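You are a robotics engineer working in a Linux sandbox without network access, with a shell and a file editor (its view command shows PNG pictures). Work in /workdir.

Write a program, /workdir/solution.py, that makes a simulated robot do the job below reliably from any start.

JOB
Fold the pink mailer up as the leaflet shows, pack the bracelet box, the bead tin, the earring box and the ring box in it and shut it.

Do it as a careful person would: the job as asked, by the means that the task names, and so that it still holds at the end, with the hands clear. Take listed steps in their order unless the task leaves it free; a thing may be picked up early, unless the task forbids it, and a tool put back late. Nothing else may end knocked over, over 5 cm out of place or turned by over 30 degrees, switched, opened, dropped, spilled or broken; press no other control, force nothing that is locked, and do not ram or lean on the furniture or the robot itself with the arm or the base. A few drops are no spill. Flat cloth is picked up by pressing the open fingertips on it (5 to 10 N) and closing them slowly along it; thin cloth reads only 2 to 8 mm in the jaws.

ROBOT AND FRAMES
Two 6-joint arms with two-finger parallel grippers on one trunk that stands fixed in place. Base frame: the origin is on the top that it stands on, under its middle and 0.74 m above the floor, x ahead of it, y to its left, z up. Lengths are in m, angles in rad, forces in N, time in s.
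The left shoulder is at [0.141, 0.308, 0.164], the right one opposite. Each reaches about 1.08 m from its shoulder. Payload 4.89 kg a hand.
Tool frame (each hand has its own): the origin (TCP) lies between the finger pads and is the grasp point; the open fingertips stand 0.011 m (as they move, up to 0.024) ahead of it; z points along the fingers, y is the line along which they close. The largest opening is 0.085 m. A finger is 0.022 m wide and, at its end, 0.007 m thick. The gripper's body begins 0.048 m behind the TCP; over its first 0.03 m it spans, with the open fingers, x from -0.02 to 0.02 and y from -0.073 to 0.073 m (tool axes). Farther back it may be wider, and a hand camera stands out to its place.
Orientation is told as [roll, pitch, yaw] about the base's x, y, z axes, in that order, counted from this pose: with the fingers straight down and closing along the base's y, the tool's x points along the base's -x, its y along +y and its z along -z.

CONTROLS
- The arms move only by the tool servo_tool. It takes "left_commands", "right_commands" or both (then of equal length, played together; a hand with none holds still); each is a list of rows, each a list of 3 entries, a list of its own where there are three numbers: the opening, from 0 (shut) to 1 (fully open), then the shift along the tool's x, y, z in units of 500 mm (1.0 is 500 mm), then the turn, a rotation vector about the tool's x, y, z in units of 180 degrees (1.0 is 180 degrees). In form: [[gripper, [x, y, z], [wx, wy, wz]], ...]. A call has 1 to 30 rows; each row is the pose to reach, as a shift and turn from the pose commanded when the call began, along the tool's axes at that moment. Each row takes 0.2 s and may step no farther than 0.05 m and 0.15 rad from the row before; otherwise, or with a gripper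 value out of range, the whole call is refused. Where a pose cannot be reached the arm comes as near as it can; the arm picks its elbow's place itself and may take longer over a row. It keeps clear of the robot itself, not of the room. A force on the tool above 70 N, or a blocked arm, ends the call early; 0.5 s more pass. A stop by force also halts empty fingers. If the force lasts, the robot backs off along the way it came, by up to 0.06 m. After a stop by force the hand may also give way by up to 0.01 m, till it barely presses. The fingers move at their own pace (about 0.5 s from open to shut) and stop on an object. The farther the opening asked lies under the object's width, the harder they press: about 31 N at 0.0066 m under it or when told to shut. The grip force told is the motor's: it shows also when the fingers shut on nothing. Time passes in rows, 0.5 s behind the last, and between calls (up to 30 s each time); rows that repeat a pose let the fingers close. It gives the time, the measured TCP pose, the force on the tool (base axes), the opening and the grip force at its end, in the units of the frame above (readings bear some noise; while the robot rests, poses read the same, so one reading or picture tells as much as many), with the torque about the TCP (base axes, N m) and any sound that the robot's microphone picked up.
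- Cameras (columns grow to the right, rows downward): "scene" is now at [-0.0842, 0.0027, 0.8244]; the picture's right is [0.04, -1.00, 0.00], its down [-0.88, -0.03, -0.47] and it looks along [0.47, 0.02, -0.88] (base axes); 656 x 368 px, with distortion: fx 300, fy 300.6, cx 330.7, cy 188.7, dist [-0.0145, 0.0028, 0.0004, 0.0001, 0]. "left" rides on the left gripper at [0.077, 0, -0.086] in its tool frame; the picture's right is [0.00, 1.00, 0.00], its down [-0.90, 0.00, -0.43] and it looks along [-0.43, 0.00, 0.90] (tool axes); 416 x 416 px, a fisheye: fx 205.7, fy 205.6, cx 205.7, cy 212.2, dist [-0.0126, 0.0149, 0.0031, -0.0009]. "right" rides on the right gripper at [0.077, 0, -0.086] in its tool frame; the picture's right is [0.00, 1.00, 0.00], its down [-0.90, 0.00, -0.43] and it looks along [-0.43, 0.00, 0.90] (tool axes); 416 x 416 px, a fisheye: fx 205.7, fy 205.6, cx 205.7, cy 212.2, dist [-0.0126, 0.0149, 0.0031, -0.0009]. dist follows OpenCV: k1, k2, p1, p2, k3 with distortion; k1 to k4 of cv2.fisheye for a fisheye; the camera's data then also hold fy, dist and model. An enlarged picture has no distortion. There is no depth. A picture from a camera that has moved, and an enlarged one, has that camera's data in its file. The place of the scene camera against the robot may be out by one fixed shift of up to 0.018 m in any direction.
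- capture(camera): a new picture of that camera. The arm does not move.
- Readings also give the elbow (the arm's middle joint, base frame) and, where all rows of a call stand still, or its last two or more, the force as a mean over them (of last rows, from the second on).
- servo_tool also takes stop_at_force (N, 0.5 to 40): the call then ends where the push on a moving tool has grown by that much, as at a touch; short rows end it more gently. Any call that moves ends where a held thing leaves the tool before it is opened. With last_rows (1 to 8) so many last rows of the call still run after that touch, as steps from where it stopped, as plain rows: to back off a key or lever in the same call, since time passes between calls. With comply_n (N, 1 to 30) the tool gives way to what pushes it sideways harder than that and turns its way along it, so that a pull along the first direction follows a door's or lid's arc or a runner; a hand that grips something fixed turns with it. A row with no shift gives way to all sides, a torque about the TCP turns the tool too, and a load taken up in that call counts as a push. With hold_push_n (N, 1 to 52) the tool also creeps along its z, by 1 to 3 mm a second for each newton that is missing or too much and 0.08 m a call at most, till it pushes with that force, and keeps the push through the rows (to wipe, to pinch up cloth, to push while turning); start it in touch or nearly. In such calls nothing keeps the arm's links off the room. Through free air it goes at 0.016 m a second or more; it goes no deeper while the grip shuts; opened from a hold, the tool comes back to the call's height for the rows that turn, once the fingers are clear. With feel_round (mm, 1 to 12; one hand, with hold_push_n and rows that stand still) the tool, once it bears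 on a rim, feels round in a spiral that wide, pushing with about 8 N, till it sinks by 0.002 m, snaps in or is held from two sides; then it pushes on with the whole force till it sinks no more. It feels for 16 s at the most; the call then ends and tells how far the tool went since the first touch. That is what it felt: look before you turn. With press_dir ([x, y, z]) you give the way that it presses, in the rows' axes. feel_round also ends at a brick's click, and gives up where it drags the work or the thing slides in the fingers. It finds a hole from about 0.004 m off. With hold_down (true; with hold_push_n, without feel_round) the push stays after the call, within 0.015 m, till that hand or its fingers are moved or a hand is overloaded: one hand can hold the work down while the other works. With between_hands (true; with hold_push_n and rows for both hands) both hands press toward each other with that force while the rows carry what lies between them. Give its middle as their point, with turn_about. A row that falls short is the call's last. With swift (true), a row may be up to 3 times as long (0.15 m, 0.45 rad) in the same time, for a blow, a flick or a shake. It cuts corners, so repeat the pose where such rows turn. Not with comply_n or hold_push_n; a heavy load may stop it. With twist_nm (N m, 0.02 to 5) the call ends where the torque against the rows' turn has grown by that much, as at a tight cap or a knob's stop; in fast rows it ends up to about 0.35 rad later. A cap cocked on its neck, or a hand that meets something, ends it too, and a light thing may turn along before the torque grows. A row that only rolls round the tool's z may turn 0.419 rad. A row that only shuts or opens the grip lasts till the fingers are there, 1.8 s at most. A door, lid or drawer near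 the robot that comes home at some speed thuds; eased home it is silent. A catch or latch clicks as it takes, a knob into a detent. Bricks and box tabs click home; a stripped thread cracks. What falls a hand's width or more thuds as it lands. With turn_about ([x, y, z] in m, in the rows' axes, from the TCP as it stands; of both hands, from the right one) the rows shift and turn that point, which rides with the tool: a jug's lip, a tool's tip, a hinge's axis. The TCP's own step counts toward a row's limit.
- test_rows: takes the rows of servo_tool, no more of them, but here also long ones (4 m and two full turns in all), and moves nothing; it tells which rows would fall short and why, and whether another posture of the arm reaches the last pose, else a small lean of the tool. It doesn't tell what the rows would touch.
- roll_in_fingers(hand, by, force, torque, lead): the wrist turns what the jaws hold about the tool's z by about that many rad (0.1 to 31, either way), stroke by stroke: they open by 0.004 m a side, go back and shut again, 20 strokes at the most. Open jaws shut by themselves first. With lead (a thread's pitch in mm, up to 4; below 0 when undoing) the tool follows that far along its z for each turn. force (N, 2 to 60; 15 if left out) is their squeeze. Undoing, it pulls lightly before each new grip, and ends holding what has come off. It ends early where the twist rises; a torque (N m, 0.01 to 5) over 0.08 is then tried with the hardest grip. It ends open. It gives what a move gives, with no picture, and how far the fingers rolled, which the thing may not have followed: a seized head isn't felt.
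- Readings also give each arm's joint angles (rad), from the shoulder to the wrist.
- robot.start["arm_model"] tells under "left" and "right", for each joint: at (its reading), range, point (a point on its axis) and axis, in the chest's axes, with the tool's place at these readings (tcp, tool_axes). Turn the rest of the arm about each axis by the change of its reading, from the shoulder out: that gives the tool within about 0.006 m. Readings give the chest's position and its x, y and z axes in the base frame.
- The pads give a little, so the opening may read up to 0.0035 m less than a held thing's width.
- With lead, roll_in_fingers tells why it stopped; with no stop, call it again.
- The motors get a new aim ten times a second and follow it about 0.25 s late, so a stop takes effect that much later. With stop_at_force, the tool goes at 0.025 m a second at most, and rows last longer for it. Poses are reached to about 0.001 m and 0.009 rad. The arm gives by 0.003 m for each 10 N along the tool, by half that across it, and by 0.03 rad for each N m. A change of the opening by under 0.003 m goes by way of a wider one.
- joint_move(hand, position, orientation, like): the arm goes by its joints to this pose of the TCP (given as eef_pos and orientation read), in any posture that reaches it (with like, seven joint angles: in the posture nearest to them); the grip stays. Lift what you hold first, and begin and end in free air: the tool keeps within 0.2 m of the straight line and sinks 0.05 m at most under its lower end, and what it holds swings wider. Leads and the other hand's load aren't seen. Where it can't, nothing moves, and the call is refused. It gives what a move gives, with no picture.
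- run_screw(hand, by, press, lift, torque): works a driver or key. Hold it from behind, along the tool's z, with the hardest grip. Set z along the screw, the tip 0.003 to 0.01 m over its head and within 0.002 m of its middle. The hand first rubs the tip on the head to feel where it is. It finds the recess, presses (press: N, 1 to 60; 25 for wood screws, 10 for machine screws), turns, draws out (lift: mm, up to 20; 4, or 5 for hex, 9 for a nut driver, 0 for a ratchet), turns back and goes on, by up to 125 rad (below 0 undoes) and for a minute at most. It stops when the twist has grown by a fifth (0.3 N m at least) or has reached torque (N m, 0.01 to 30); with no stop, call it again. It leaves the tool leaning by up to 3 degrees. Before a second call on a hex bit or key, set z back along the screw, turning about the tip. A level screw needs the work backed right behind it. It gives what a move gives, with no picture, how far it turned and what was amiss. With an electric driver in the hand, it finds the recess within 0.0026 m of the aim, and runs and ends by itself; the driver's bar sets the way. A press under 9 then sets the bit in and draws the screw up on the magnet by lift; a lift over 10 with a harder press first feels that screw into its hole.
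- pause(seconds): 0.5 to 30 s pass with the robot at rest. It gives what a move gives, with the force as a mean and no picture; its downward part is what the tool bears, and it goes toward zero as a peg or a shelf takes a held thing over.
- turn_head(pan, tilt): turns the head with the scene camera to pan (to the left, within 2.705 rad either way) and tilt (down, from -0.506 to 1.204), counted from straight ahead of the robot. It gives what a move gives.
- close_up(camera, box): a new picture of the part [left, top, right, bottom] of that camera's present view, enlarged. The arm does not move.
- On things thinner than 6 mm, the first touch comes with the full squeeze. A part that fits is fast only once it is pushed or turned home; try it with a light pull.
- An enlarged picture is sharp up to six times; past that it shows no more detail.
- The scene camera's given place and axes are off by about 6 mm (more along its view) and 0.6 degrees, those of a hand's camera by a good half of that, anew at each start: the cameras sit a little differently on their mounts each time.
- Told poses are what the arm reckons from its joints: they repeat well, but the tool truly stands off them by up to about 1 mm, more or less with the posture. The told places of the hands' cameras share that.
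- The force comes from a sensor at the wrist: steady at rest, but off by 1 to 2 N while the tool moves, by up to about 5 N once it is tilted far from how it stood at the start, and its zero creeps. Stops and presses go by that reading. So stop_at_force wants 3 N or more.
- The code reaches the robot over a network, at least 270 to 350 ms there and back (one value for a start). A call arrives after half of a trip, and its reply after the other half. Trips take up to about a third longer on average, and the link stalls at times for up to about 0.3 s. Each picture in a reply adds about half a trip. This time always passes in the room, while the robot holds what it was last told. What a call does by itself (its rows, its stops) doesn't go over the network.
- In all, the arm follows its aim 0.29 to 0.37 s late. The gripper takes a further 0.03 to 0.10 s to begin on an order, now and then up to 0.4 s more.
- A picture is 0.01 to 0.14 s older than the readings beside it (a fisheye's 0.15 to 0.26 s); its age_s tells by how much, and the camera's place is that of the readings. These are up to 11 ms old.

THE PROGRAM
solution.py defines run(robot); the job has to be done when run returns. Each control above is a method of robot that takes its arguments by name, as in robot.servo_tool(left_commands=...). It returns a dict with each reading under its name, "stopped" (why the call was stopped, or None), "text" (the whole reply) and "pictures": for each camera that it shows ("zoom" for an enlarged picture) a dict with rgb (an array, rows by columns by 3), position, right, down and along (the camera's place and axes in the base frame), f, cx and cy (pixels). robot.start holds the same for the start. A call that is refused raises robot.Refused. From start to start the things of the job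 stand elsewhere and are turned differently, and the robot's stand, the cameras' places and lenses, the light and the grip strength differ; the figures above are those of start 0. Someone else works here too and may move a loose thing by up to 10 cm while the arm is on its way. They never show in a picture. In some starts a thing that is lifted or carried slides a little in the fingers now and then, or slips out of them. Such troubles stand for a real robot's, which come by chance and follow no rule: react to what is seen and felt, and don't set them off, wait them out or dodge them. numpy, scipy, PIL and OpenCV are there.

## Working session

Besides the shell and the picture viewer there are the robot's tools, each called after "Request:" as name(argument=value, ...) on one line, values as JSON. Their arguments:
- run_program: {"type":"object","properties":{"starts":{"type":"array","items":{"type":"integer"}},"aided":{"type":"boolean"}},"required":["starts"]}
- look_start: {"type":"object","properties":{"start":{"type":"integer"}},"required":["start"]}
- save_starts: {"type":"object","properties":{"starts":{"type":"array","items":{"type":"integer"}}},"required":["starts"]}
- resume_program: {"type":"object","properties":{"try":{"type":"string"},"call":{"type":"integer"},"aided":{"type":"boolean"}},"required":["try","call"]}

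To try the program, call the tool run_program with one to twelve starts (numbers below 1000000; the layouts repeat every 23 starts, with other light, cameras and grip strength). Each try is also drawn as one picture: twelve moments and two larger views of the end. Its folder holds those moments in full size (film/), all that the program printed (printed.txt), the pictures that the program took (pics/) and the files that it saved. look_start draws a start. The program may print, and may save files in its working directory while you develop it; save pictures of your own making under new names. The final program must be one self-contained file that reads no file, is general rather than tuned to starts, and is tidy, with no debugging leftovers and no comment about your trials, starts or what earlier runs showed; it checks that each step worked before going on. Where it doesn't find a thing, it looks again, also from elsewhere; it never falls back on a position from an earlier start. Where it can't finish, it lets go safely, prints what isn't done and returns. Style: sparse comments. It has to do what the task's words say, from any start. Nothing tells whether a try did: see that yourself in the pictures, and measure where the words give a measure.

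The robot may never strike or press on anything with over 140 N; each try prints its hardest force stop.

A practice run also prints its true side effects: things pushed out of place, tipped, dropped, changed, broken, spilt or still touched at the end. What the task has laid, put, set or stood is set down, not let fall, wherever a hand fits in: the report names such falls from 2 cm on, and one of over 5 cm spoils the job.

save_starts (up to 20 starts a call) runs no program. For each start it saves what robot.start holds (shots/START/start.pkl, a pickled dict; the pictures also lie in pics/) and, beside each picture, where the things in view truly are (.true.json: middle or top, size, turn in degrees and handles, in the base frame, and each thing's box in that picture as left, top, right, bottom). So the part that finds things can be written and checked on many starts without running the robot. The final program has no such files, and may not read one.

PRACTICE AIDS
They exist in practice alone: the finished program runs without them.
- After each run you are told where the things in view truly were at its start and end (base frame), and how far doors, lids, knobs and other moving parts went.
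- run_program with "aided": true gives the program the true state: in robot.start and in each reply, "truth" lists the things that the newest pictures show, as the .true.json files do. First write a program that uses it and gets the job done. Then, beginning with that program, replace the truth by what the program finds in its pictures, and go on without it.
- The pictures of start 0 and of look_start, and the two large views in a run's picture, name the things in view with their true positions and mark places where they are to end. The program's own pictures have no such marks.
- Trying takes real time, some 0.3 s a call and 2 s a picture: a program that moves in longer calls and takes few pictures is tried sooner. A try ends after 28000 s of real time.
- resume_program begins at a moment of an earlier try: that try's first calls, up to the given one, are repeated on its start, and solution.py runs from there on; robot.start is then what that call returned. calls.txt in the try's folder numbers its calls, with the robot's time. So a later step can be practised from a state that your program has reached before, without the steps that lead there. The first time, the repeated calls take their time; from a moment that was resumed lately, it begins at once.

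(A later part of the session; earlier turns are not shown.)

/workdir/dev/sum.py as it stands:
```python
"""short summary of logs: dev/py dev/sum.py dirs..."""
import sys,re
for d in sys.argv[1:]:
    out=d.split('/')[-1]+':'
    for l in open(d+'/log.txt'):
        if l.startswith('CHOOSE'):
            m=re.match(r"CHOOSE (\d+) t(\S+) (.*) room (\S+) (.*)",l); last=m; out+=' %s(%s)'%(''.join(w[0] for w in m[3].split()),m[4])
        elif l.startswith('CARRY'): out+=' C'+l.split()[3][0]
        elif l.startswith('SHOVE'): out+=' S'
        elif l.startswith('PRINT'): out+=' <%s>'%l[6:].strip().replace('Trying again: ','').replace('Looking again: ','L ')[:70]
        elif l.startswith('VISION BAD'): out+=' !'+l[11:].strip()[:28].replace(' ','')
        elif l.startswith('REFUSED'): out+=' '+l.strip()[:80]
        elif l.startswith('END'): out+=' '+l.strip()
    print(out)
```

```bash
cd /workdir; for r in runs/04[24]_start*; do awk -v r=${r#runs/} '/^CHOOSE.*inner wall/ && !i {i=1; pre=b; pf=f} {if (match($0,/ b=[0-9]+/) && $0 !~ /^(LOCATE|CONFIRM)/) {b=substr($0,RSTART+3,RLENGTH-3)+0; if (b>m && !e) m=b}; if (match($0,/ f=[0-9]+/) && $0 !~ /^(LOCATE|CONFIRM)/) f=substr($0,RSTART+3,RLENGTH-3)+0} /^CHOOSE.*ear/ && !e {e=1; rest=b} /^CHOOSE.*inner wall/{n++} /click/{c++} END{print r,"max",m,"rest",rest,"before inner",pre,"front",pf,"clicks",c}' $r/log.txt; done | sort -k3,3n -k5,5n; dev/py dev/sum.py runs/044_start* | cut -c1-400
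```

```text
042_start34 max  rest  before inner  front  clicks 
042_start63 max 140 rest 75 before inner 68 front 90 clicks 2
044_start133 max 142 rest 69 before inner 61 front 88 clicks 2
042_start36 max 142 rest 76 before inner 68 front 90 clicks 2
042_start53 max 142 rest 76 before inner 74 front 90 clicks 2
044_start128 max 142 rest 76 before inner 69 front 88 clicks 2
044_start120 max 142 rest 100 before inner  front  clicks 
042_start72 max 143 rest 76 before inner 69 front 90 clicks 2
042_start29 max 143 rest 97 before inner  front  clicks 
044_start136 max 145 rest 78 before inner 69 front 88 clicks 2
042_start43 max 146 rest 78 before inner 70 front 90 clicks 2
042_start44 max 146 rest 78 before inner 76 front 90 clicks 2
042_start55 max 146 rest 78 before inner 70 front 90 clicks 2
042_start70 max 146 rest 78 before inner 70 front 90 clicks 2
044_start134 max 146 rest 78 before inner 70 front 88 clicks 2
042_start38 max 146 rest 79 before inner 71 front 90 clicks 2
042_start79 max 146 rest 79 before inner 71 front 88 clicks 2
044_start121 max 146 rest 79 before inner 71 front 90 clicks 2
044_start124 max 146 rest 79 before inner 70 front 90 clicks 2
044_start131 max 146 rest 79 before inner 72 front 88 clicks 2
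044_start132 max 146 rest 79 before inner 70 front 90 clicks 2
044_start126 max 147 rest 79 before inner 71 front 90 clicks 2
044_start115 max 147 rest 80 before inner 72 front 88 clicks 2
044_start123 max 147 rest 80 before inner 70 front 88 clicks 2
044_start115: fw(25) bw(-20) Cr bw(16) rfe(14) lbe(13) lfe(12) rbe(-20) Cr rbe(15) row(14) low(-20) Cr low(16) liw(16) riw(14) rw(14) lw(20) t(24) bb(19) bt(25) eb(22) rb(25) l(25) <The mailer is folded, packed and shut.> END 414 t909/3125/73
044_start120: !leaflet fw(-20) S fw(-4) S fw(0) bw(-20) Cl bw(7) <a move was stopped in row 9 (right hand): the force on the tool passed> lfe(12) <the mailer has moved> <Once more: cannot find the mailer> <Once more: cannot find the mailer> <FAILED cannot find the mailer> END 118 t277/958/37
044_start121: !leaflet fw(-20) S fw(-9) S fw(-9) bw(-15) Cr bw(12) rbe(-20) Cr rbe(22) rfe(23) lbe(-20) Cr lbe(25) lfe(18) low(21) row(-20) Cr row(23) riw(8) liw(-20) Cr liw(25) rw(17) lw(25) t(24) bb(15) bt(25) eb(25) <the earring box slipped from the fingers> eb(25) rb(25) l(-4) Cr l(18) <The mailer is folded, packed and shut.> END 468 t1046/3409/84
044_start123: fw(24) bw(-20) Cr bw(15) lbe(22) lfe(25) rbe(-20) Cr rbe(18) rfe(16) row(7) low(-20) Cr low(15) liw(18) riw(16) rw(16) lw(25) t(25) bb(12) bt(25) eb(25) rb(25) <the ring box has moved> rb(25) l(-20) Cr l(17) <The mailer is folded, packed and shut.> END 422 t957/3112/79
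044_start124: !tray !leaflet !thing fw(-17) S fw(4) bw(-20) Cr bw(10) rbe(-20) Cr rbe(25) rfe(10) lbe(-20) Cr lbe(13) lfe(12) low(12) row(-20) Cr row(18) riw(9) liw(-20) Cr liw(13) rw(2) lw(25) t(12) bb(15) bt(25) eb(25) rb(25) l(-15) Cr l(15) <The mailer is folded, packed and shut.> END 450 t1003/3287/92
044_start126: fw(-20) S fw(-11) fw(-11) bw(-18) Cr bw(10) rbe(-20) Cr rbe(22) rfe(13) lbe(-20) Cr lbe(23) lfe(14) low(21) row(-20) Cr row(16) liw(-20) Cr liw(16) riw(-20) Cr riw(9) rw(25) lw(1) Cr lw(25) t(24) bb(14) bt(25) eb(25) rb(23) l(-5) Cr l(20) <The mailer is folded, packed and shut.> END 477 t1074/3509/93
044_start128: fw(-20) S fw(3) bw(3) rbe(-20) Cr rbe(25) rfe(12) lbe(-20) Cr lbe(-5) Cr lbe(16) lfe(12) low(13) row(-20) Cr row(14) riw(7) liw(-20) Cr liw(15) rw(21) lw(25) t(24) bb(13) <the bracelet box slipped from the fingers> bb(13) bt(25) eb(25) rb(10) l(25) <The mailer is folded, packed and shut.> END 441 t997/3197/65
044_start131: fw(25) bw(-12) Cr bw(16) lbe(16) lfe(15) rbe(-20) Cr rbe(19) rfe(25) row(25) low(-20) Cr low(16) liw(4) riw(24) rw(25) lw(25) t(25) bb(19) bt(25) <the right hand missed the bead tin> bt(23) eb(25) rb(25) l(-20) Cr l(12) <The mailer is folded, packed and shut.> END 414 t886/3024/78
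044_start132: fw(-12) S fw(2) Cr fw(-1) bw(-20) Cr bw(10) rbe(-20) Cr rbe(14) rfe(14) lbe(-20) Cr lbe(3) lfe(-20) Cr lfe(16) low(11) row(-20) Cl row(18) riw(17) liw(-20) Cr liw(23) rw(10) lw(25) t(23) bb(15) bt(25) eb(25) rb(25) l(-3) Cr l(12) <The mailer is folded, packed and shut.> END 488 t1101/3563/96
044_start133: fw(-20) S fw(6) bw(-20) Cr bw(16) <a move was stopped in row 9 (left hand): the force on the tool passed > rbe(-20) Cr rbe(25) rfe(11) lbe(-20) Cr lbe(17) lfe(3) low(1) Cr low(15) row(-20) Cr row(14) liw(-20) Cr liw(14) riw(-20) Cr riw(11) lw(-3) Cr rw(25) lw(25) t(24) bb(15) bt(25) eb(25) rb(25) l(11) <The mailer is folded, packed and shut.> END 470 t1010/3395/86
044_start134: fw(25) bw(-20) Cr bw(13) rbe(18) rfe(20) lfe(5) lbe(-20) Cr lbe(12) low(11) row(18) liw(12) riw(16) rw(14) lw(22) t(25) bb(16) bt(25) eb(25) rb(25) l(-20) Cr l(16) <The mailer is folded, packed and shut.> END 409 t925/2993/72
044_start136: fw(-20) S fw(0) Cr fw(-4) Cr fw(-3) bw(-20) Cr bw(3) rbe(-14) Cl rbe(19) rfe(14) lbe(-20) Cr lbe(4) lfe(7) low(5) row(-20) Cr row(13) liw(-9) Cr liw(12) riw(-20) Cr riw(12) rw(25) lw(-20) Cr lw(25) t(25) bb(15) bt(25) eb(23) rb(25) l(16) <The mailer is folded, packed and shut.> END 492 t1151/3553/108
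```

```bash
cd /workdir; wc -l src/*.py; ls runs | tail -30
```

```text
  272 src/a_geometry.py
   72 src/b_mailer.py
  172 src/c_motion.py
  366 src/d_steps.py
  235 src/e_plan.py
  328 src/f_vision.py
  223 src/g_eyes.py
  312 src/h_job.py
 1980 total
041_start40
041_start41
041_start45
041_start47
041_start81
042_start29
042_start34
042_start36
042_start38
042_start43
042_start44
042_start53
042_start55
042_start63
042_start70
042_start72
042_start79
043_start63
044_start115
044_start120
044_start121
044_start123
044_start124
044_start126
044_start128
044_start131
044_start132
044_start133
044_start134
044_start136
```

```bash
cd /workdir; cat src/h_job.py
```

```text
# The job.

SETTING_TIME = 9
TRIES = 5


class Job(Eyes):
    def __init__(self, robot):
        super().__init__(robot)
        self.task, self.busy = None, []

    def hold_down(self, hand, hold):
        pose = hold.pose.placed(self.place)
        self.move(hand, [pose.back(7)])
        self.move(hand, [pose.back(-1)], 5)
        self.call('servo_tool', hold_push_n=hold.push, hold_down=True, **{hand + '_commands': 5 * [[pose.opening / 85, [0] * 3, [0] * 3]]})
        self.aim[hand] = self.pose(hand).opened(pose.opening)
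        if np.linalg.norm(self.aim[hand].tip - pose.tip) > 7:
            raise Failed('the %s hand finds nothing to hold down' % hand)

    def brace(self, hand, hold):
        wall = min(self.shape['back'], 88)
        self.move(hand, [hold.at(wall, 4).placed(self.place)], 25)
        poses = [hold.at(wall + u * (92 - wall), -1 - 3 * u * u) for u in np.linspace(0, 1, 5)]
        self.move(hand, [p.placed(self.place) for p in poses], 3)

    def grip(self, hand, pose, what, width, step):
        self.move(hand, 3 * [pose], step)
        if not -2.5 < self.pose(hand).opening - width < 3.3:
            raise Failed('the %s hand missed the %s' % (hand, what))

    def take_wall(self, hand, grip):
        astride = grip.pose.opened(34).shifted(y=-40 * cos(self.shape['front'])).placed(self.place)
        self.move(hand, [astride.back(45), astride], 25)
        self.grip(hand, grip.pose.placed(self.place), 'front wall', CARD + 1.3, 10)

    def take_lid(self, hand, hold):
        lid = lid_angle(self.shape)
        self.move(hand, [hold.at(lid).opened(64).back(6).placed(self.place)], 25)
        self.grip(hand, hold.at(lid).placed(self.place), 'lid', CARD + 1.3, 10)
        self.move(hand, [hold.at(a).placed(self.place) for a in np.linspace(lid, HELD_LID, 6)], 10)

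    def let_go(self, hand, hold):
        if isinstance(hold, (Press, Rest)):
            pose = hold.pose.placed(self.place)
            self.move(hand, [pose.back(5), hold.poses[1].placed(self.place)])
        elif isinstance(hold, Brace):
            self.move(hand, [self.aim[hand].back(8), self.aim[hand].back(60)])
        elif isinstance(hold, Clamp):
            self.move(hand, 2 * [self.aim[hand].opened(64)], 25)
            self.move(hand, [self.aim[hand].back(85)], 25)
        else:
            self.move(hand, 2 * [self.aim[hand].opened(30)], 30)
            self.move(hand, [self.aim[hand].back(70)], 30)

    def feel_table(self, hand):
        """Presses on the flat card under the fingers. Returns how much higher the table is than the arm reckons."""
        touch = touching(*self.aim[hand].tip[:2], 0, self.aim[hand].R, self.aim[hand].opening)
        self.move(hand, 2 * [touch.shifted(z=-1)], 10)
        return self.pose(hand).tip[2] - touch.tip[2] - CARD + 0.2

    def feel_edge(self, hand, touch):
        """How far a flat flap's edge lies from where the pose touch expects it."""
        out = (touch.tip - self.aim[hand].tip) * (1, 1, 0)
        out /= np.linalg.norm(out)
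        low = self.feel_table(hand) + 0.3
        for start in (4, 10):
            outside = touch.shifted(*((1.2 + start) * out))
            self.move(hand, [self.aim[hand].at(6), outside.at(6), outside.at(4), outside.at(4)], 20)
            free = self.force(hand)
            self.move(hand, 2 * [outside.at(low)])
            z = low - np.clip(self.pose(hand).tip[2] - low - 0.2, 0, 1.2)
            if z < low - 0.2:
                self.move(hand, 2 * [outside.at(z)])
            if self.pose(hand).tip[2] < low + 0.8:
                break
        for d in np.arange(start - 1, -8, -1):
            z += 0.25 * (self.force(hand)[2] - free[2] > 1)
            self.move(hand, [touch.shifted(*((1.2 + d) * out)).at(z)])
            force = self.force(hand) - free
            push = force @ out - max(force[2], 0)
            if push > np.interp(d, (1, 3), (1.6, 2.6)):
                return (d + push / 4) * out + z * Z
        raise Failed('felt no edge')

    def follow(self, hand, strokes, repeats=2, clicks=0):
        """Plays the strokes. Returns how many clicks were heard."""
        offset = np.zeros(3)
        for i, stroke in enumerate(strokes):
            if stroke.kind == 'edge':
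                offset = self.feel_edge(hand, stroke.poses[0])
            elif stroke.kind == 'table':
                offset = (self.feel_table(hand) + 0.1) * Z
                self.move(hand, [self.aim[hand].shifted(z=7), stroke.poses[0].shifted(z=6)], 20)
            clicks += self.move(hand, [p.shifted(*offset) for p in stroke.poses], stroke.step).count('click')
            if stroke.kind == 'set':
                self.call('pause', seconds=SETTING_TIME)
            elif stroke.kind == 'locked' and clicks < 2 and repeats:
                self.move(hand, [self.aim[hand].at(45)], 15)
                return self.follow(hand, strokes[i - 3:], repeats - 1, clicks)
        return clicks

    def perform(self, task, hand, way, hold):
        helper, self.task = OTHER[hand], task
        held, above = (p.placed(self.place) for p in hold.poses)
        first = way.poses[0].placed(self.place)
        self.reach(helper, above, [held])
        if not self.travel(hand, first, self.obstacles()):
            self.reach(hand, first)
            if not self.travel(helper, above, self.obstacles()):
                raise Failed('no free way for both arms')
        if not self.confirm(HANDS):
            raise Moved('the mailer has moved')
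        self.busy = HANDS
        if isinstance(hold, (Press, Rest)):
            self.hold_down(helper, hold)
        elif isinstance(hold, Brace):
            self.brace(helper, hold)
        elif isinstance(hold, Clamp):
            self.take_lid(helper, hold)
        else:
            self.take_wall(helper, hold)
        if self.follow(hand, way.placed(self.place).strokes) and task.crease not in CREASES:
            self.shape.update(task.after)
        self.let_go(helper, hold)
        self.busy = []

    def carry(self, hand, grip, path):
        """Slides the mailer along the path by its front wall."""
        along = [grip.pose.placed(place) for place in path]
        self.reach(hand, along[0].opened(34).back(70), along, path)
        if not self.confirm([hand]):
            raise Moved('the mailer has moved')
        self.busy = [hand]
        self.take_wall(hand, grip)
        self.move(hand, [p.shifted(z=3) for p in [self.aim[hand]] + along[1:]] + along[-1:], 30, 6)
        self.place = path[-1]
        self.let_go(hand, grip)
        self.busy = []
        self.locate()

    def shove(self, hand, way, goal):
        """Pushes the flat mailer sideways."""
        self.reach(hand, way.poses[0].placed(self.place), way.placed(self.place).poses)
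        if not self.confirm([hand]):
            raise Moved('the mailer has moved')
        self.busy = [hand]
        self.follow(hand, way.placed(self.place).strokes)
        self.place, self.busy = goal, []
        self.locate()

    def set_down(self, hand, thing, pose, spare):
        """Lowers the held thing till it bears and lets it go. False if that is too far above the pose."""
        self.move(hand, [pose.at(LIFTED), pose.at(85)], 25)
        for force in (4, 10):
            self.move(hand, [pose.shifted(z=-3)], 5, stop_at_force=force)
            if self.aim[hand].tip[2] < pose.tip[2] + spare:
                self.move(hand, 3 * [self.aim[hand].opened(thing.size[0] + 8)], 20)
                self.load = None
                self.move(hand, [self.aim[hand].back(16), self.aim[hand].back(30).at(LIFTED)], 25)
                return True
        self.move(hand, [pose.at(LIFTED)], 25)
        return False

    def pack(self, thing, hand, pick, pitch):
        put, seen = thing.put(pitch), thing.at
        self.reach(hand, pick.at(LIFTED), [pick, put.placed(self.place), put.placed(self.place).at(LIFTED)])
        if not self.spot(thing, self.view(hand), seen[None]):
            raise Failed('the %s is no longer to be seen' % thing.name)
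        if np.abs(thing.at - seen)[:2].max() > 15 or not thing.round and abs(wrap(thing.at[2] - seen[2], thing.symmetry)) > 20:
            raise Failed('the %s has moved' % thing.name)
        pick = max(thing.picks(pitch), key=lambda p: np.sum(p.R * pick.R))
        self.busy = [hand]
        self.move(hand, [pick.at(70), pick.shifted(z=thing.size[2])])
        self.move(hand, [pick], 10, stop_at_force=8)
        thing.at = None
        self.planner.update()
        if self.aim[hand].tip[2] > pick.tip[2] + 4:
            raise Failed('the fingers do not get round the ' + thing.name)
        pick = pick.opened(put.opening)
        self.grip(hand, pick, thing.name, thing.size[0] - 1.5, 20)
        self.load = hand, thing, pick
        self.move(hand, [pick.at(LIFTED)], 25)
        self.busy = []
        self.reach(hand, put.placed(self.place).at(LIFTED))
        if self.pose(hand).opening < thing.size[0] - 5:
            self.load = None
            raise Failed('the %s slipped from the fingers' % thing.name)
        if not self.confirm([hand]):
            raise Moved('the mailer has moved')
        thing.packed = self.set_down(hand, thing, put.placed(self.place), 58 - thing.spot[2] - thing.size[2])
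        if not thing.packed:
            raise Failed('the %s does not go in' % thing.name)

    def leave_in_box(self, thing):
        """A thing that has slipped into the box stays where no fingers fit round it. The others go beside and on it."""
        x, y, _ = to_local([*thing.at[:2], 0], self.place)
        if x * thing.spot[0] < 0 and not any(other.packed for other in self.things):
            for other in self.things:
                other.spot[0], other.tilt = -other.spot[0], -other.tilt
        thing.spot[:2], thing.at, thing.packed = (x, y), None, True
        self.planner.update()

    def back_off(self):
        """Frees the hands from whatever they were at. A held thing goes back where it came from."""
        if self.load:
            hand, thing, pick = self.load
            self.reach(hand, pick.at(LIFTED))
            self.set_down(hand, thing, pick, 60)
        for hand in self.busy:
            self.aim[hand] = self.pose(hand)
            if self.reply[hand + '_grasp_force'] > 5 and self.aim[hand].opening > 0.5:
                self.move(hand, 2 * [self.aim[hand].opened(min(self.aim[hand].opening + 20, 85))], 20)
            self.move(hand, [self.aim[hand].back(np.clip(100 - self.aim[hand].tip[2], 20, 80))], 15)
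        self.busy = []

    def make_room(self, steps):
        """Moves the mailer. Where no shove gives room, the front wall is raised half way to serve as a handle."""
        self.planner.handicap.clear()
        if self.shape.get('front', 0) < 45:
            handle = front_task(self.shape, HANDLE_OVER)
            whole, half = (self.planner.shove(task, self.shape, self.place) for task in (steps[0][0], handle))
            direct = whole[0] > min(0, half[0] - 6)
            if shove := (whole if direct else half)[1]:
                self.shove(*shove)
            if direct:
                return
            self.attempt(*self.choose([handle]))
            self.locate(handle)
            self.task = None
        if self.shape.get('front', 0) >= 45:
            for leg in self.planner.new_place(open_steps(self.shape, self.things), self.shape, self.place) or ():
                self.carry(*leg)

    def choose(self, step):
        """The first task of the step that has room where the mailer lies, else the one with most: (room, task, choice)."""
        options = []
        for task in step:
            room, choice = self.planner.rate(task, self.shape, self.place[None])
            options.append((room[0], task, choice[0]))
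            if room[0] >= 2:
                break
        return max(options, key=lambda option: option[0])

    def attempt(self, room, task, choice):
        if room < -15:
            raise Failed('no room for the ' + task.name)
        self.planner.tried(task, choice)
        if isinstance(task, Packing):
            self.pack(task.thing, *choice)
        else:
            self.perform(task, *choice)

    def advance(self, steps):
        """Has one go at the next task."""
        self.find_things()
        room, task, choice = self.choose(steps[0])
        if isinstance(task, Packing) and self.in_box(task.thing.at) and room < -8:
            return self.leave_in_box(task.thing)
        for enough in (2, -3):
            if room < enough:
                self.make_room(steps)
                steps = open_steps(self.shape, self.things)
                room, task, choice = self.choose(steps[0])
        self.attempt(room, task, choice)

    def begin(self):
        self.call('turn_head', pan=0, tilt=1.2)
        self.play({hand: in_steps([self.aim[hand], self.aim[hand].at(380)], 40) for hand in HANDS})
        self.survey([{}])
        self.calibrate()

    def persist(self, action, *arguments):
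        for left in (2, 1, 0):
            try:
                return action(*arguments)
            except (Failed, self.robot.Refused) as trouble:
                if not left:
                    raise
                print('Once more:', trouble)

    def work(self):
        self.persist(self.begin)
        tries = collections.Counter()
        while steps := open_steps(self.shape, self.things):
            name, self.task = ', '.join(task.name for task in steps[0]), None
            tries[name] += 1
            if tries[name] > TRIES:
                raise Failed('the %s would not go' % name)
            try:
                self.advance(steps)
            except (Failed, self.robot.Refused) as trouble:
                print('Trying again:', trouble)
                self.persist(self.back_off)
                if isinstance(trouble, Moved):
                    self.task = None
                    self.persist(self.survey, [self.shape])
            self.persist(self.locate, self.task)


def run(robot):
    job = Job(robot)
    try:
        job.work()
        print('The mailer is folded, packed and shut.')
    except (Failed, robot.Refused) as trouble:
        print('Stopped: %s. Not done: %s.' % (trouble, ', '.join(t.name for step in open_steps(job.shape, job.things) for t in step)))
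    with contextlib.suppress(Failed, robot.Refused):
        job.back_off()
        job.park_both()
```

```bash
cd /workdir; cat src/d_steps.py
```

```text
# What the hands do, in the mailer's frame. A flap's strokes are written with x pointing outward.

class Stroke:
    """Poses that are played in rows of the given length. The kind tells what is done besides.
    During: the part of the task's shapes that the card goes through meanwhile."""

    def __init__(self, step, poses, kind=None, during=(0, None)):
        self.step, self.poses, self.kind, self.during = step, poses, kind, during


class Way:
    """The strokes of one hand."""

    def __init__(self, *strokes):
        self.strokes = strokes
        self.poses = [p for stroke in strokes for p in stroke.poses]

    def mapped(self, change):
        return Way(*[Stroke(s.step, [change(p) for p in s.poses], s.kind, s.during) for s in self.strokes])

    def placed(self, place):
        return self.mapped(lambda p: p.placed(place))

    def mirrored(self, sx=1, sy=1):
        return self.mapped(lambda p: p.mirrored(sx, sy))


def face(x, z, lean, camera, opening=51, roll=0, yaw=0):
    """Fingers with their narrow sides toward the card, placed by the lower edge of those sides."""
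    R = ry(lean) @ rz(yaw) @ rx(roll)
    return Pose(np.array([x, 0, z]) + 11 * R[:, 0], R @ tool(camera), opening)


def against(point, normal, R, opening=0):
    """Fingers that touch a plane at this point, with the edge or corner that gets there first."""
    side = np.clip(8 * np.asarray(normal) @ R[:, :2], -1, 1)
    return Pose(point + R[:, :2] @ (side * (11, 7 + opening / 2)), R, opening)


def behind(crease, radius, angle, lean, camera, opening=51, aside=0, sway=0):
    """Fingers on the outside of a flap that stands at this angle."""
    return against((crease + radius * cos(angle), aside, radius * sin(angle)), (sin(angle), 0, -cos(angle)),
                   rx(-sway) @ tool(camera, lean, 0), opening)


def touching(x, y, z, R, opening=0):
    """Fingers with their lowest corner at the height z."""
    return Pose((x, y, z + np.abs(R[2, :2]) @ (11, 7 + opening / 2)), R, opening)


def catch(crease, length, camera, slack, raised):
    """One finger lifts the flap's edge by friction, the other gets under it, and both follow it up.
    A flap that is raised already is met from outside."""
    x = crease + length

    def walk(dx, roll, yaw):
        return face(x + dx + 30 * sin(abs(yaw)), 30 * sin(roll), 0, camera, 51, roll, yaw)

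    rise = []
    for height, lean in ((10, 3), (16, 9), (24, 15), (34, 21), (46, 25), (0.5 * length + 12, 25), (0.7 * length + 4, 25)):
        angle = np.degrees(np.arcsin(min(height, 0.7 * length + 4) / length))
        radius = length - 1.2 - slack * (angle / 45) ** 1.3
        rise.append(face(crease + radius * cos(angle) + 1.57 - 6 * sin(lean), radius * sin(angle) - 6 * cos(lean),
                         lean, camera, yaw=-3))
    lift = 2 * [walk(-1.2, 0, 3)] + [walk(-1.3, 3, 3)] + 2 * [walk(-1.5, 6, 3)] + [walk(-1.4, 6, 0)] + 2 * [walk(-1.5, 6, -3)]
    if raised:
        first = [Stroke(30, [rise[2].shifted(20).back(60), rise[2].shifted(20)], None, (0, 1)), Stroke(10, rise[2:5], None, (0, 2))]
    else:
        first = [Stroke(40, [walk(-14, 0, 3).at(60), walk(-14, 0, 3).at(5)], None, (0, 1)), Stroke(10, lift + rise[:5], 'edge', (0, 2))]
    return first + [Stroke(14, rise[5:], None, (1, 4))]


FRONT_OVER, BACK_OVER, HANDLE_OVER = 148, 149, 105


def front_way(x, lean, camera, raised, over):
    swing = [behind(56, 48, min(a, over), lean, camera) for a in (62, 90, 118, 134, over)]
    return Way(*catch(56, 61.7, camera, 0, raised), Stroke(10, swing, 'set'),
               Stroke(25, [face(50, 56, 25, camera), face(72, 100, 25, camera)])).placed((x, 0, -90))


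def back_way(x, camera, lean, raised):
    """Lifts the lid by its edge, slides down behind it and presses the wall over. The other hand bends the lid back."""
    def at(*poses):
        return [behind(56, r, a, lean, camera, aside=np.clip(x, -25, 25) - x) for r, a in poses]

    swing = [behind(56, r, a, 25, camera) for r, a in ((214, 58), (212, 72), (212, 86), (205, 93))]
    return Way(*catch(56, 228.6, camera, 6, raised), Stroke(20, swing[:2], None, (3, 6)), Stroke(25, swing[2:], None, (5, 7)),
               Stroke(20, at((150, 99), (48, 104)), None, (6, 7)), Stroke(10, at((48, 120)), None, (6, 8)),
               Stroke(4, at((48, 126), (46, BACK_OVER)), 'set', (7, 9)),
               Stroke(20, at((50, 100), (85, 38), (140, 26)), None, (9, 10))).placed((np.clip(x, -25, 25), 0, 90))


def ear_way(camera, first, last, entry, end):
    """For the right back ear. The hand leans one way at first, to pass the wing, and another at last."""
    a, b = (Pose((0, 0, 0), tool(camera, *lean)) for lean in (first, last))

    def tip(x, y, u=0):
        return a.toward(b, u).shifted(x, y, 15)

    return Way(Stroke(30, [tip(*entry[0]).back(60)] + [tip(*point) for point in entry]),
               Stroke(12, [tip(119, 55), tip(104, 25, 0.4), tip(78, 17, 0.8), tip(54, end, 1)], 'set'),
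               Stroke(20, [tip(70, 26, 1).back(25), tip(70, 26, 1).back(90)]))


def outer_way(camera, raised):
    return Way(*catch(85.8, 129.9, camera, 14, raised), Stroke(14, [behind(85.8, 108, a, 25, camera) for a in (60, 76, 92)]),
               Stroke(25, [behind(85.8, r, a, 25, camera) for r, a in ((110, 72), (150, 66))]))


def jaw(x, z, opening, lean, camera):
    """Jaws across the side wall, placed by the inner finger's tip."""
    return Pose(np.array([x, 0, z]) + opening / 2 * ry(lean) @ X, tool(camera, lean, 0), opening)


def inner_way(camera, sagging):
    """The jaws close from an inward lean, so that the inner pad lifts the tabs along the floor to their slots.
    They then push down and ease their grip till they slide, which drags the tabs home.
    A sagging front wall is pushed upright first, or its ear would be in the way."""
    upright = [Pose((50, y, z), tool(camera), 50) for y, z in ((-95, 120), (-95, 45), (-67, 45), (-67, 45), (-80, 60), (-80, 120))]
    shut = Pose((83.3, 0, 24), tool(camera))
    closing = [jaw(*a, camera) for a in ((52, 32, 44, -12), (56.5, 22, 38, -12), (66, 22, 26, -8.5), (73.5, 22, 16, -4), (78.5, 22, 9, -1))]
    return Way(*[Stroke(20, upright + [jaw(238, 115, 50, 25, camera)])] if sagging else (),
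               Stroke(25, [jaw(x, z, 50, 25, camera) for x, z in ((238, 105), (212, 62), (165, 58))]),
               Stroke(15, [jaw(x, z, 50, 25, camera) for x, z in ((120, 80), (95, 92))]),
               Stroke(10, [jaw(72, 92, 50, 25, camera), jaw(50, 72, 42, 25, camera)]),
               Stroke(8, [jaw(52, 50, 36, 15, camera)]), Stroke(4, closing + 3 * [shut]),
               Stroke(3, [shut.at(9)] + 4 * [shut.at(9).opened(3.2)]),
               Stroke(20, 2 * [shut.opened(40).at(20)], 'locked'), Stroke(30, [shut.opened(40).at(100)]))


HINGE = np.array([0, 56, 62.9])
LID, HELD_LID = 109.6, -10


def on_lid(lid, along, tuck=0, beyond=0):
    """A point on the middle line of the lid or its tuck. The lid is upright at 0 and shut at 90."""
    return HINGE + along * rx(lid) @ Z + beyond * rx(lid + tuck) @ Z


def wing_way(camera, lean):
    """One finger sweeps the wing round to the front, then the jaws squeeze it against the lid."""
    def at(x, front, rear):
        tip = HINGE + (x, -(front + rear) / 2, 70)
        return Pose(tip, tool(camera, lean, 0), front - rear).turned(rx(HELD_LID), HINGE)

    return Way(Stroke(30, [at(122, -30, -40).back(70), at(122, -30, -40), at(122, -18, -30)]),
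               Stroke(10, [at(118, 10, -20), at(106, 30, -20), at(88, 38, -20), at(70, 38, -20), at(60, 32, -16)]),
               Stroke(8, [at(60, 15, -8)] + 3 * [at(60, 4, -3)]),
               Stroke(25, [at(64, 30, -14), at(100, 45, -14).back(20), at(100, 45, -14).back(80)]))


def tuck_way(lid, camera, x, aside):
    """Takes the tuck loosely between the jaws and bends it forward while the lid goes back."""
    def at(lid, tuck, opening, beyond=13):
        return Pose(on_lid(lid, LID, tuck, beyond) + x * X, rx(lid + tuck) @ tool(camera, aside, 0), opening)

    return Way(Stroke(25, [at(lid, 0, 60, 85), at(lid, 0, 60)]), Stroke(12, [at(lid, 0, 5)]),
               Stroke(10, [at(lid + u * (-55 - lid), 95 * u, 5) for u in np.linspace(0, 1, 6)[1:]]),
               Stroke(20, [at(-45, 70, 30), at(-40, 62, 40, 90)]))


def lid_way(lid, camera):
    """The front finger swings the lid forward and runs on over the tuck. The jaws then steer the corner home."""
    def push(lid, lean, off=0):
        return against(on_lid(lid, 95) + (0.85 + off) * rx(lid) @ Y, rx(lid) @ Y, rx(lean) @ tool(camera), 40)

    def astride(lid, tuck, lean, grip=38, opening=None):
        front, normal, across = on_lid(lid, LID, tuck, grip) + 0.85 * rx(lid + tuck) @ Y, rx(lid) @ Y, rx(lean) @ Y
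        opening = opening or ((HINGE - front) @ normal + 0.85) / (across @ normal)
        return Pose(front + opening / 2 * across, rx(lean) @ tool(camera), opening)

    def heel(lid, along, lean, opening):
        return Pose(on_lid(lid, along) + 0.85 * rx(lid) @ Y - opening / 2 * rx(lean) @ Y, rx(lean) @ tool(camera), opening)

    swing = [push(a, np.interp(a, (-20, 0, 20, 44), (-25, -20, -12, 0))) for a in (lid + 10, 0, 20) if lid < a < 44] + [push(44, 0)]
    first = push(lid, np.interp(lid, (-20, 44), (-30, 0)), 35)
    return Way(Stroke(30, [first.back(70), first]), Stroke(12, swing),
               Stroke(8, [astride(42, 50, 0, 0, 40), astride(40, 62, 0, 38, 45)]),
               Stroke(5, [astride(40, 85, 3, 38, 56), astride(41, 116, 8, 38, 43), astride(54, 116, 18, 38, 43),
                          astride(68, 112, 24, 35, 43)]),
               Stroke(6, [heel(73, 80, 12, 43), heel(82, 80, 0, 43), heel(92, 80, 0, 43)], 'set'),
               Stroke(25, [heel(90, 80, 0, 43).shifted(z=75)]))


class Thing:
    """Something to pack: its width between the jaws, length and height, and its spot in the box.
    at: its x, y, yaw and the height of its foot, while it is known to lie outside."""

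    def __init__(self, name, size, spot, tilt, symmetry):
        self.name, self.size, self.spot, self.tilt, self.symmetry = name, size, np.array(spot), tilt, symmetry
        self.grip, self.round = size[2] - (10 if tilt else 14), symmetry < 90
        circle = [(cos(a), sin(a)) for a in range(0, 360, 18)]
        self.outline = np.array(circle if self.round else rectangle(-1, 1, -1, 1)) * size[:2] / 2
        self.at, self.packed = None, False

    def points(self):
        return to_base(level(filled(self.outline, 10), self.at[3] + self.size[2] - 3), self.at)

    def picks(self, pitch):
        x, y, yaw, z = self.at
        return [Pose((x, y, z + self.grip), rz(yaw + turn) @ rx(pitch) @ tool(-90), self.size[0] + 18)
                for turn in range(0, 360, self.symmetry)]

    def put(self, pitch):
        """The lower things go in tilted, which keeps the finger's heel over the side wall."""
        tip = self.spot + self.size[0] / 2 * sin(abs(self.tilt)) * Z + self.grip * ry(self.tilt) @ Z
        return Pose(tip, ry(self.tilt) @ rx(pitch) @ tool(-90), self.size[0] - 7)


def goods():
    return [Thing('bracelet box', (47, 77, 20), (-38, 0, 1.7), 10, 180), Thing('bead tin', (56, 56, 22), (33, 0, 1.7), -10, 30),
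            Thing('earring box', (52, 52, 22), (-33, 0, 21.7), 0, 90), Thing('ring box', (42, 42, 21), (33, 0, 23.7), 0, 90)]


def shove_way(camera, lean, by):
    """Pushes the flat mailer to its left, at the back ear, which is in line with its weight."""
    def tip(x, z):
        return touching(x, 67, z, tool(camera, lean, 90))

    return Way(Stroke(40, [tip(115, 5).back(70), tip(115, 5)]),
               Stroke(8, [tip(148, 0), tip(142 - by, 0)], 'table'), Stroke(30, [tip(146 - by, 1), tip(146 - by, 5).back(70)]))


class Press:
    """The other hand holds the base down."""
    push = 22

    def __init__(self, x, y, camera, lean, toward, side=1):
        self.pose = touching(x, y, 0, tool(camera, lean, toward)).mirrored(side)
        self.poses = [self.pose, self.pose.back(95)]


class Brace:
    """The other hand stands on a back ear and draws the back wall upright by it."""

    def __init__(self, camera, lean, toward, side):
        self.R, self.side = tool(camera, lean, toward), side
        self.poses = [self.at(92, -4), self.at(72, 0).back(55)]

    def at(self, wall, above):
        y, z = 56 + 58.6 * cos(wall) - 20 * sin(wall), 0.9 + 58.6 * sin(wall) + 20 * cos(wall)
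        return touching(83.5, y, z + above, self.R).mirrored(self.side)


class Rest:
    """The other hand stands with both fingertips on a side wall."""
    push = 16

    def __init__(self, lean, side):
        R = tool(0, lean, 0)
        self.pose = Pose((86.7, -8, 63.7) + 7.5 * ry(lean) @ X, R, 50).mirrored(side)
        self.poses = [self.pose, self.pose.back(60)]


class Clamp:
    """The other hand has the lid and its tuck between the fingers, near a corner."""

    def __init__(self, lid, camera, side):
        self.upright = Pose(HINGE + (52, 0, 99), tool(camera, 20, 0)).mirrored(side)
        self.open = self.at(lid).opened(64).back(6)
        self.poses = [self.at(HELD_LID), self.open.back(75)]

    def at(self, lid):
        return self.upright.turned(rx(lid), HINGE)


class Pinch:
    """A hand has the front wall upright between its fingers."""

    def __init__(self, x, camera, lean):
        self.pose = Pose((x, -56, 29), tool(camera, lean, 0))
        self.poses = [self.pose, self.pose.opened(34).back(70)]


GRIPS = [Pinch(x, camera, lean) for camera in (0, 180) for x, lean in ((0, 0), (30, 7), (-30, -7), (45, 22), (-45, -22))]


class Task:
    """A piece of work: the ways to do it, the other hand's holds, the shapes that the card takes and is left in.
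    It is done when the first crease of the shape after has that share of its angle."""

    def __init__(self, name, ways, holds, shapes, after, share=0.65):
        self.name, self.ways, self.holds, self.shapes, self.after = name, ways, holds, shapes, after
        self.crease = next(iter(after))
        self.least = share * after[self.crease]

    def done(self, shape):
        return shape.get(self.crease, 0) >= self.least


class Packing:
    def __init__(self, thing):
        self.name, self.thing, self.after = thing.name, thing, {}

    def done(self, shape):
        return self.thing.packed


def locked(shape, side):
    return ('tabs', side) in shape


def front_task(shape, over=FRONT_OVER):
    """A crease springs back to about 0.64 of the angle that it was held at. This one can be made good till the back wall stands."""
    holds = [Press(x, 34, *a) for x in (0, 45, -45)
             for a in ((90, 22, 90), (90, 6, 90), (30, 25, 60), (150, 25, 120), (-90, 26, 90), (90, 25, 30), (90, 25, 150))]
    ways = [front_way(x, lean, camera, shape.get('front', 0) > 30, over).mirrored(s)
            for x, lean in ((0, 25), (50, 25), (-50, 25), (50, 15), (-50, 15)) for camera in (0, 180) for s in (1, -1)]
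    shapes = [{'front': min(a, over)} for a in (12, 28, 45, 68, 90, 115, 140)]
    return Task('front wall', ways, holds, shapes, {'front': 0.64 * (over - 10)}, 0.93 if shape.get('back', 0) < 14 else 0.65)


def back_task(shape):
    holds = [Press(x, y, -90, lean, toward) for x in (0, 35, -35)
             for y, lean, toward in ((-11, 20, -90), (-8, 24, -60), (-8, 24, -120), (-14, 17, -45), (-14, 17, -135))]
    ways = [back_way(x, camera, lean, shape.get('back', 0) > 14).mirrored(s)
            for x in (0, 25, -25, 45, -45) for camera, lean in ((0, 34), (180, 44)) for s in (1, -1)]
    shapes = [{'back': a} for a in (12, 28, 45, 62, 82, 104)] + [{'back': a, 'lid': 100 - a} for a in (126, 150)]
    return Task('back wall', ways, holds, shapes + [{'back': 88, 'lid': -32}], {'back': 80, 'lid': -32})


def side_tasks(shape, s):
    side = 'right ' if s > 0 else 'left '
    aside = [Pinch(-45 * s, camera, -22 * s) for camera in (0, 180)] + [Pinch(-30 * s, camera, 0) for camera in (0, 180)]
    aside += [Press(-25, -3, 180, 15, 180, s), Press(-15, 0, -135, 20, -150, s)]
    backs = [ear_way(*a, [(160, 88), (126, 86)], 28).mirrored(s) for a in ((-45, (38, 0), (25, -50)), (-90, (48, 0), (18, -40)))]
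    outward = np.linspace(min(shape.get(('front ear', s), 0) - 45, -75), -40, 3)
    entry = [(83.5 + r * cos(a), 56 - r * sin(a)) for r, a in zip((56, 50, 45), outward)]
    fronts = [ear_way(camera, (lean, 0), (lean, 0), entry, 23).mirrored(s, -1) for lean in (18, 32) for camera in (90, -90)]
    outers = [outer_way(camera, shape.get(('outer', s), 0) > 18).mirrored(s) for camera in (0, 180)]
    steady = aside[:4] + [Rest(22, -s)] if locked(shape, -s) else [Brace(0, 12, -45, -s), Brace(-40, 18, -45, -s)]
    inner = inner_way(-90, not locked(shape, -s) and 0 < shape.get('front', 0) < 85).mirrored(s)
    rolled = {(part, s): 90 for part in ('tabs', 'inner', 'top', 'outer', 'front ear', 'back ear')}
    return [Task(side + 'back ear', backs, aside, [{('back ear', s): -20}], {('back ear', s): 87}, 0.55),
            Task(side + 'front ear', fronts, aside, [{('front ear', s): -20}], {('front ear', s): 87}, 0.55),
            Task(side + 'outer wall', outers, aside, [{('outer', s): a} for a in (15, 40, 65, 90)], {('outer', s): 46}, 0.6),
            Task(side + 'inner wall', [inner], steady, [{('outer', s): 90}], {**rolled, 'front': 90, 'back': 90})]


def lid_angle(shape):
    """How far the lid leans forward, seen from where its hinge is in the finished box."""
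    end = outlines({**shape, 'back': max(shape.get('back', 0), 86)})['lid'][2] - HINGE
    return atan2(-end[1], end[2])


def closing_tasks(lid, things):
    pinches = [Pinch(45 * s, camera, 22 * s) for s in (1, -1) for camera in (0, 180)]
    rests = [Rest(22, s) for s in (1, -1)]
    wings = [Task(side + ' wing', [wing_way(camera, 40).mirrored(s) for camera in (0, 180)], [Clamp(lid, camera, -s) for camera in (0, 180)],
                  [{'back': 90, 'lid': HELD_LID, ('wing', s): a} for a in (0, 90)], {('wing', s): 90, 'lid': -23})
             for side, s in (('right', 1), ('left', -1))]
    tucks = [tuck_way(lid, camera, x, 0.6 * x) for x in (0, 25, -25) for camera in (0, 180)]
    tuck = Task('tuck', tucks, rests + pinches, [{'lid': -50, 'tuck': 90}], {'tuck': 45, 'lid': -30}, 0.55)
    shut = Task('lid', [lid_way(lid, camera) for camera in (0, 180)], rests, [{'lid': 0}, {'lid': 45}], {'lid': 90, 'tuck': 90}, 0.92)
    return wings + [tuck] + [Packing(thing) for thing in things] + [shut]


def open_steps(shape, things):
    """What is still to do, in the leaflet's order. The order within a step is free."""
    right, left, closing = side_tasks(shape, 1), side_tasks(shape, -1), closing_tasks(lid_angle(shape), things)
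    steps = [[front_task(shape)], [back_task(shape)], right[:2] + left[:2], [left[2], right[2]], [left[3], right[3]], closing[:2]]
    steps = [[task for task in step if not task.done(shape)] for step in steps + [[task] for task in closing[2:]]]
    return [step for step in steps if step]
```

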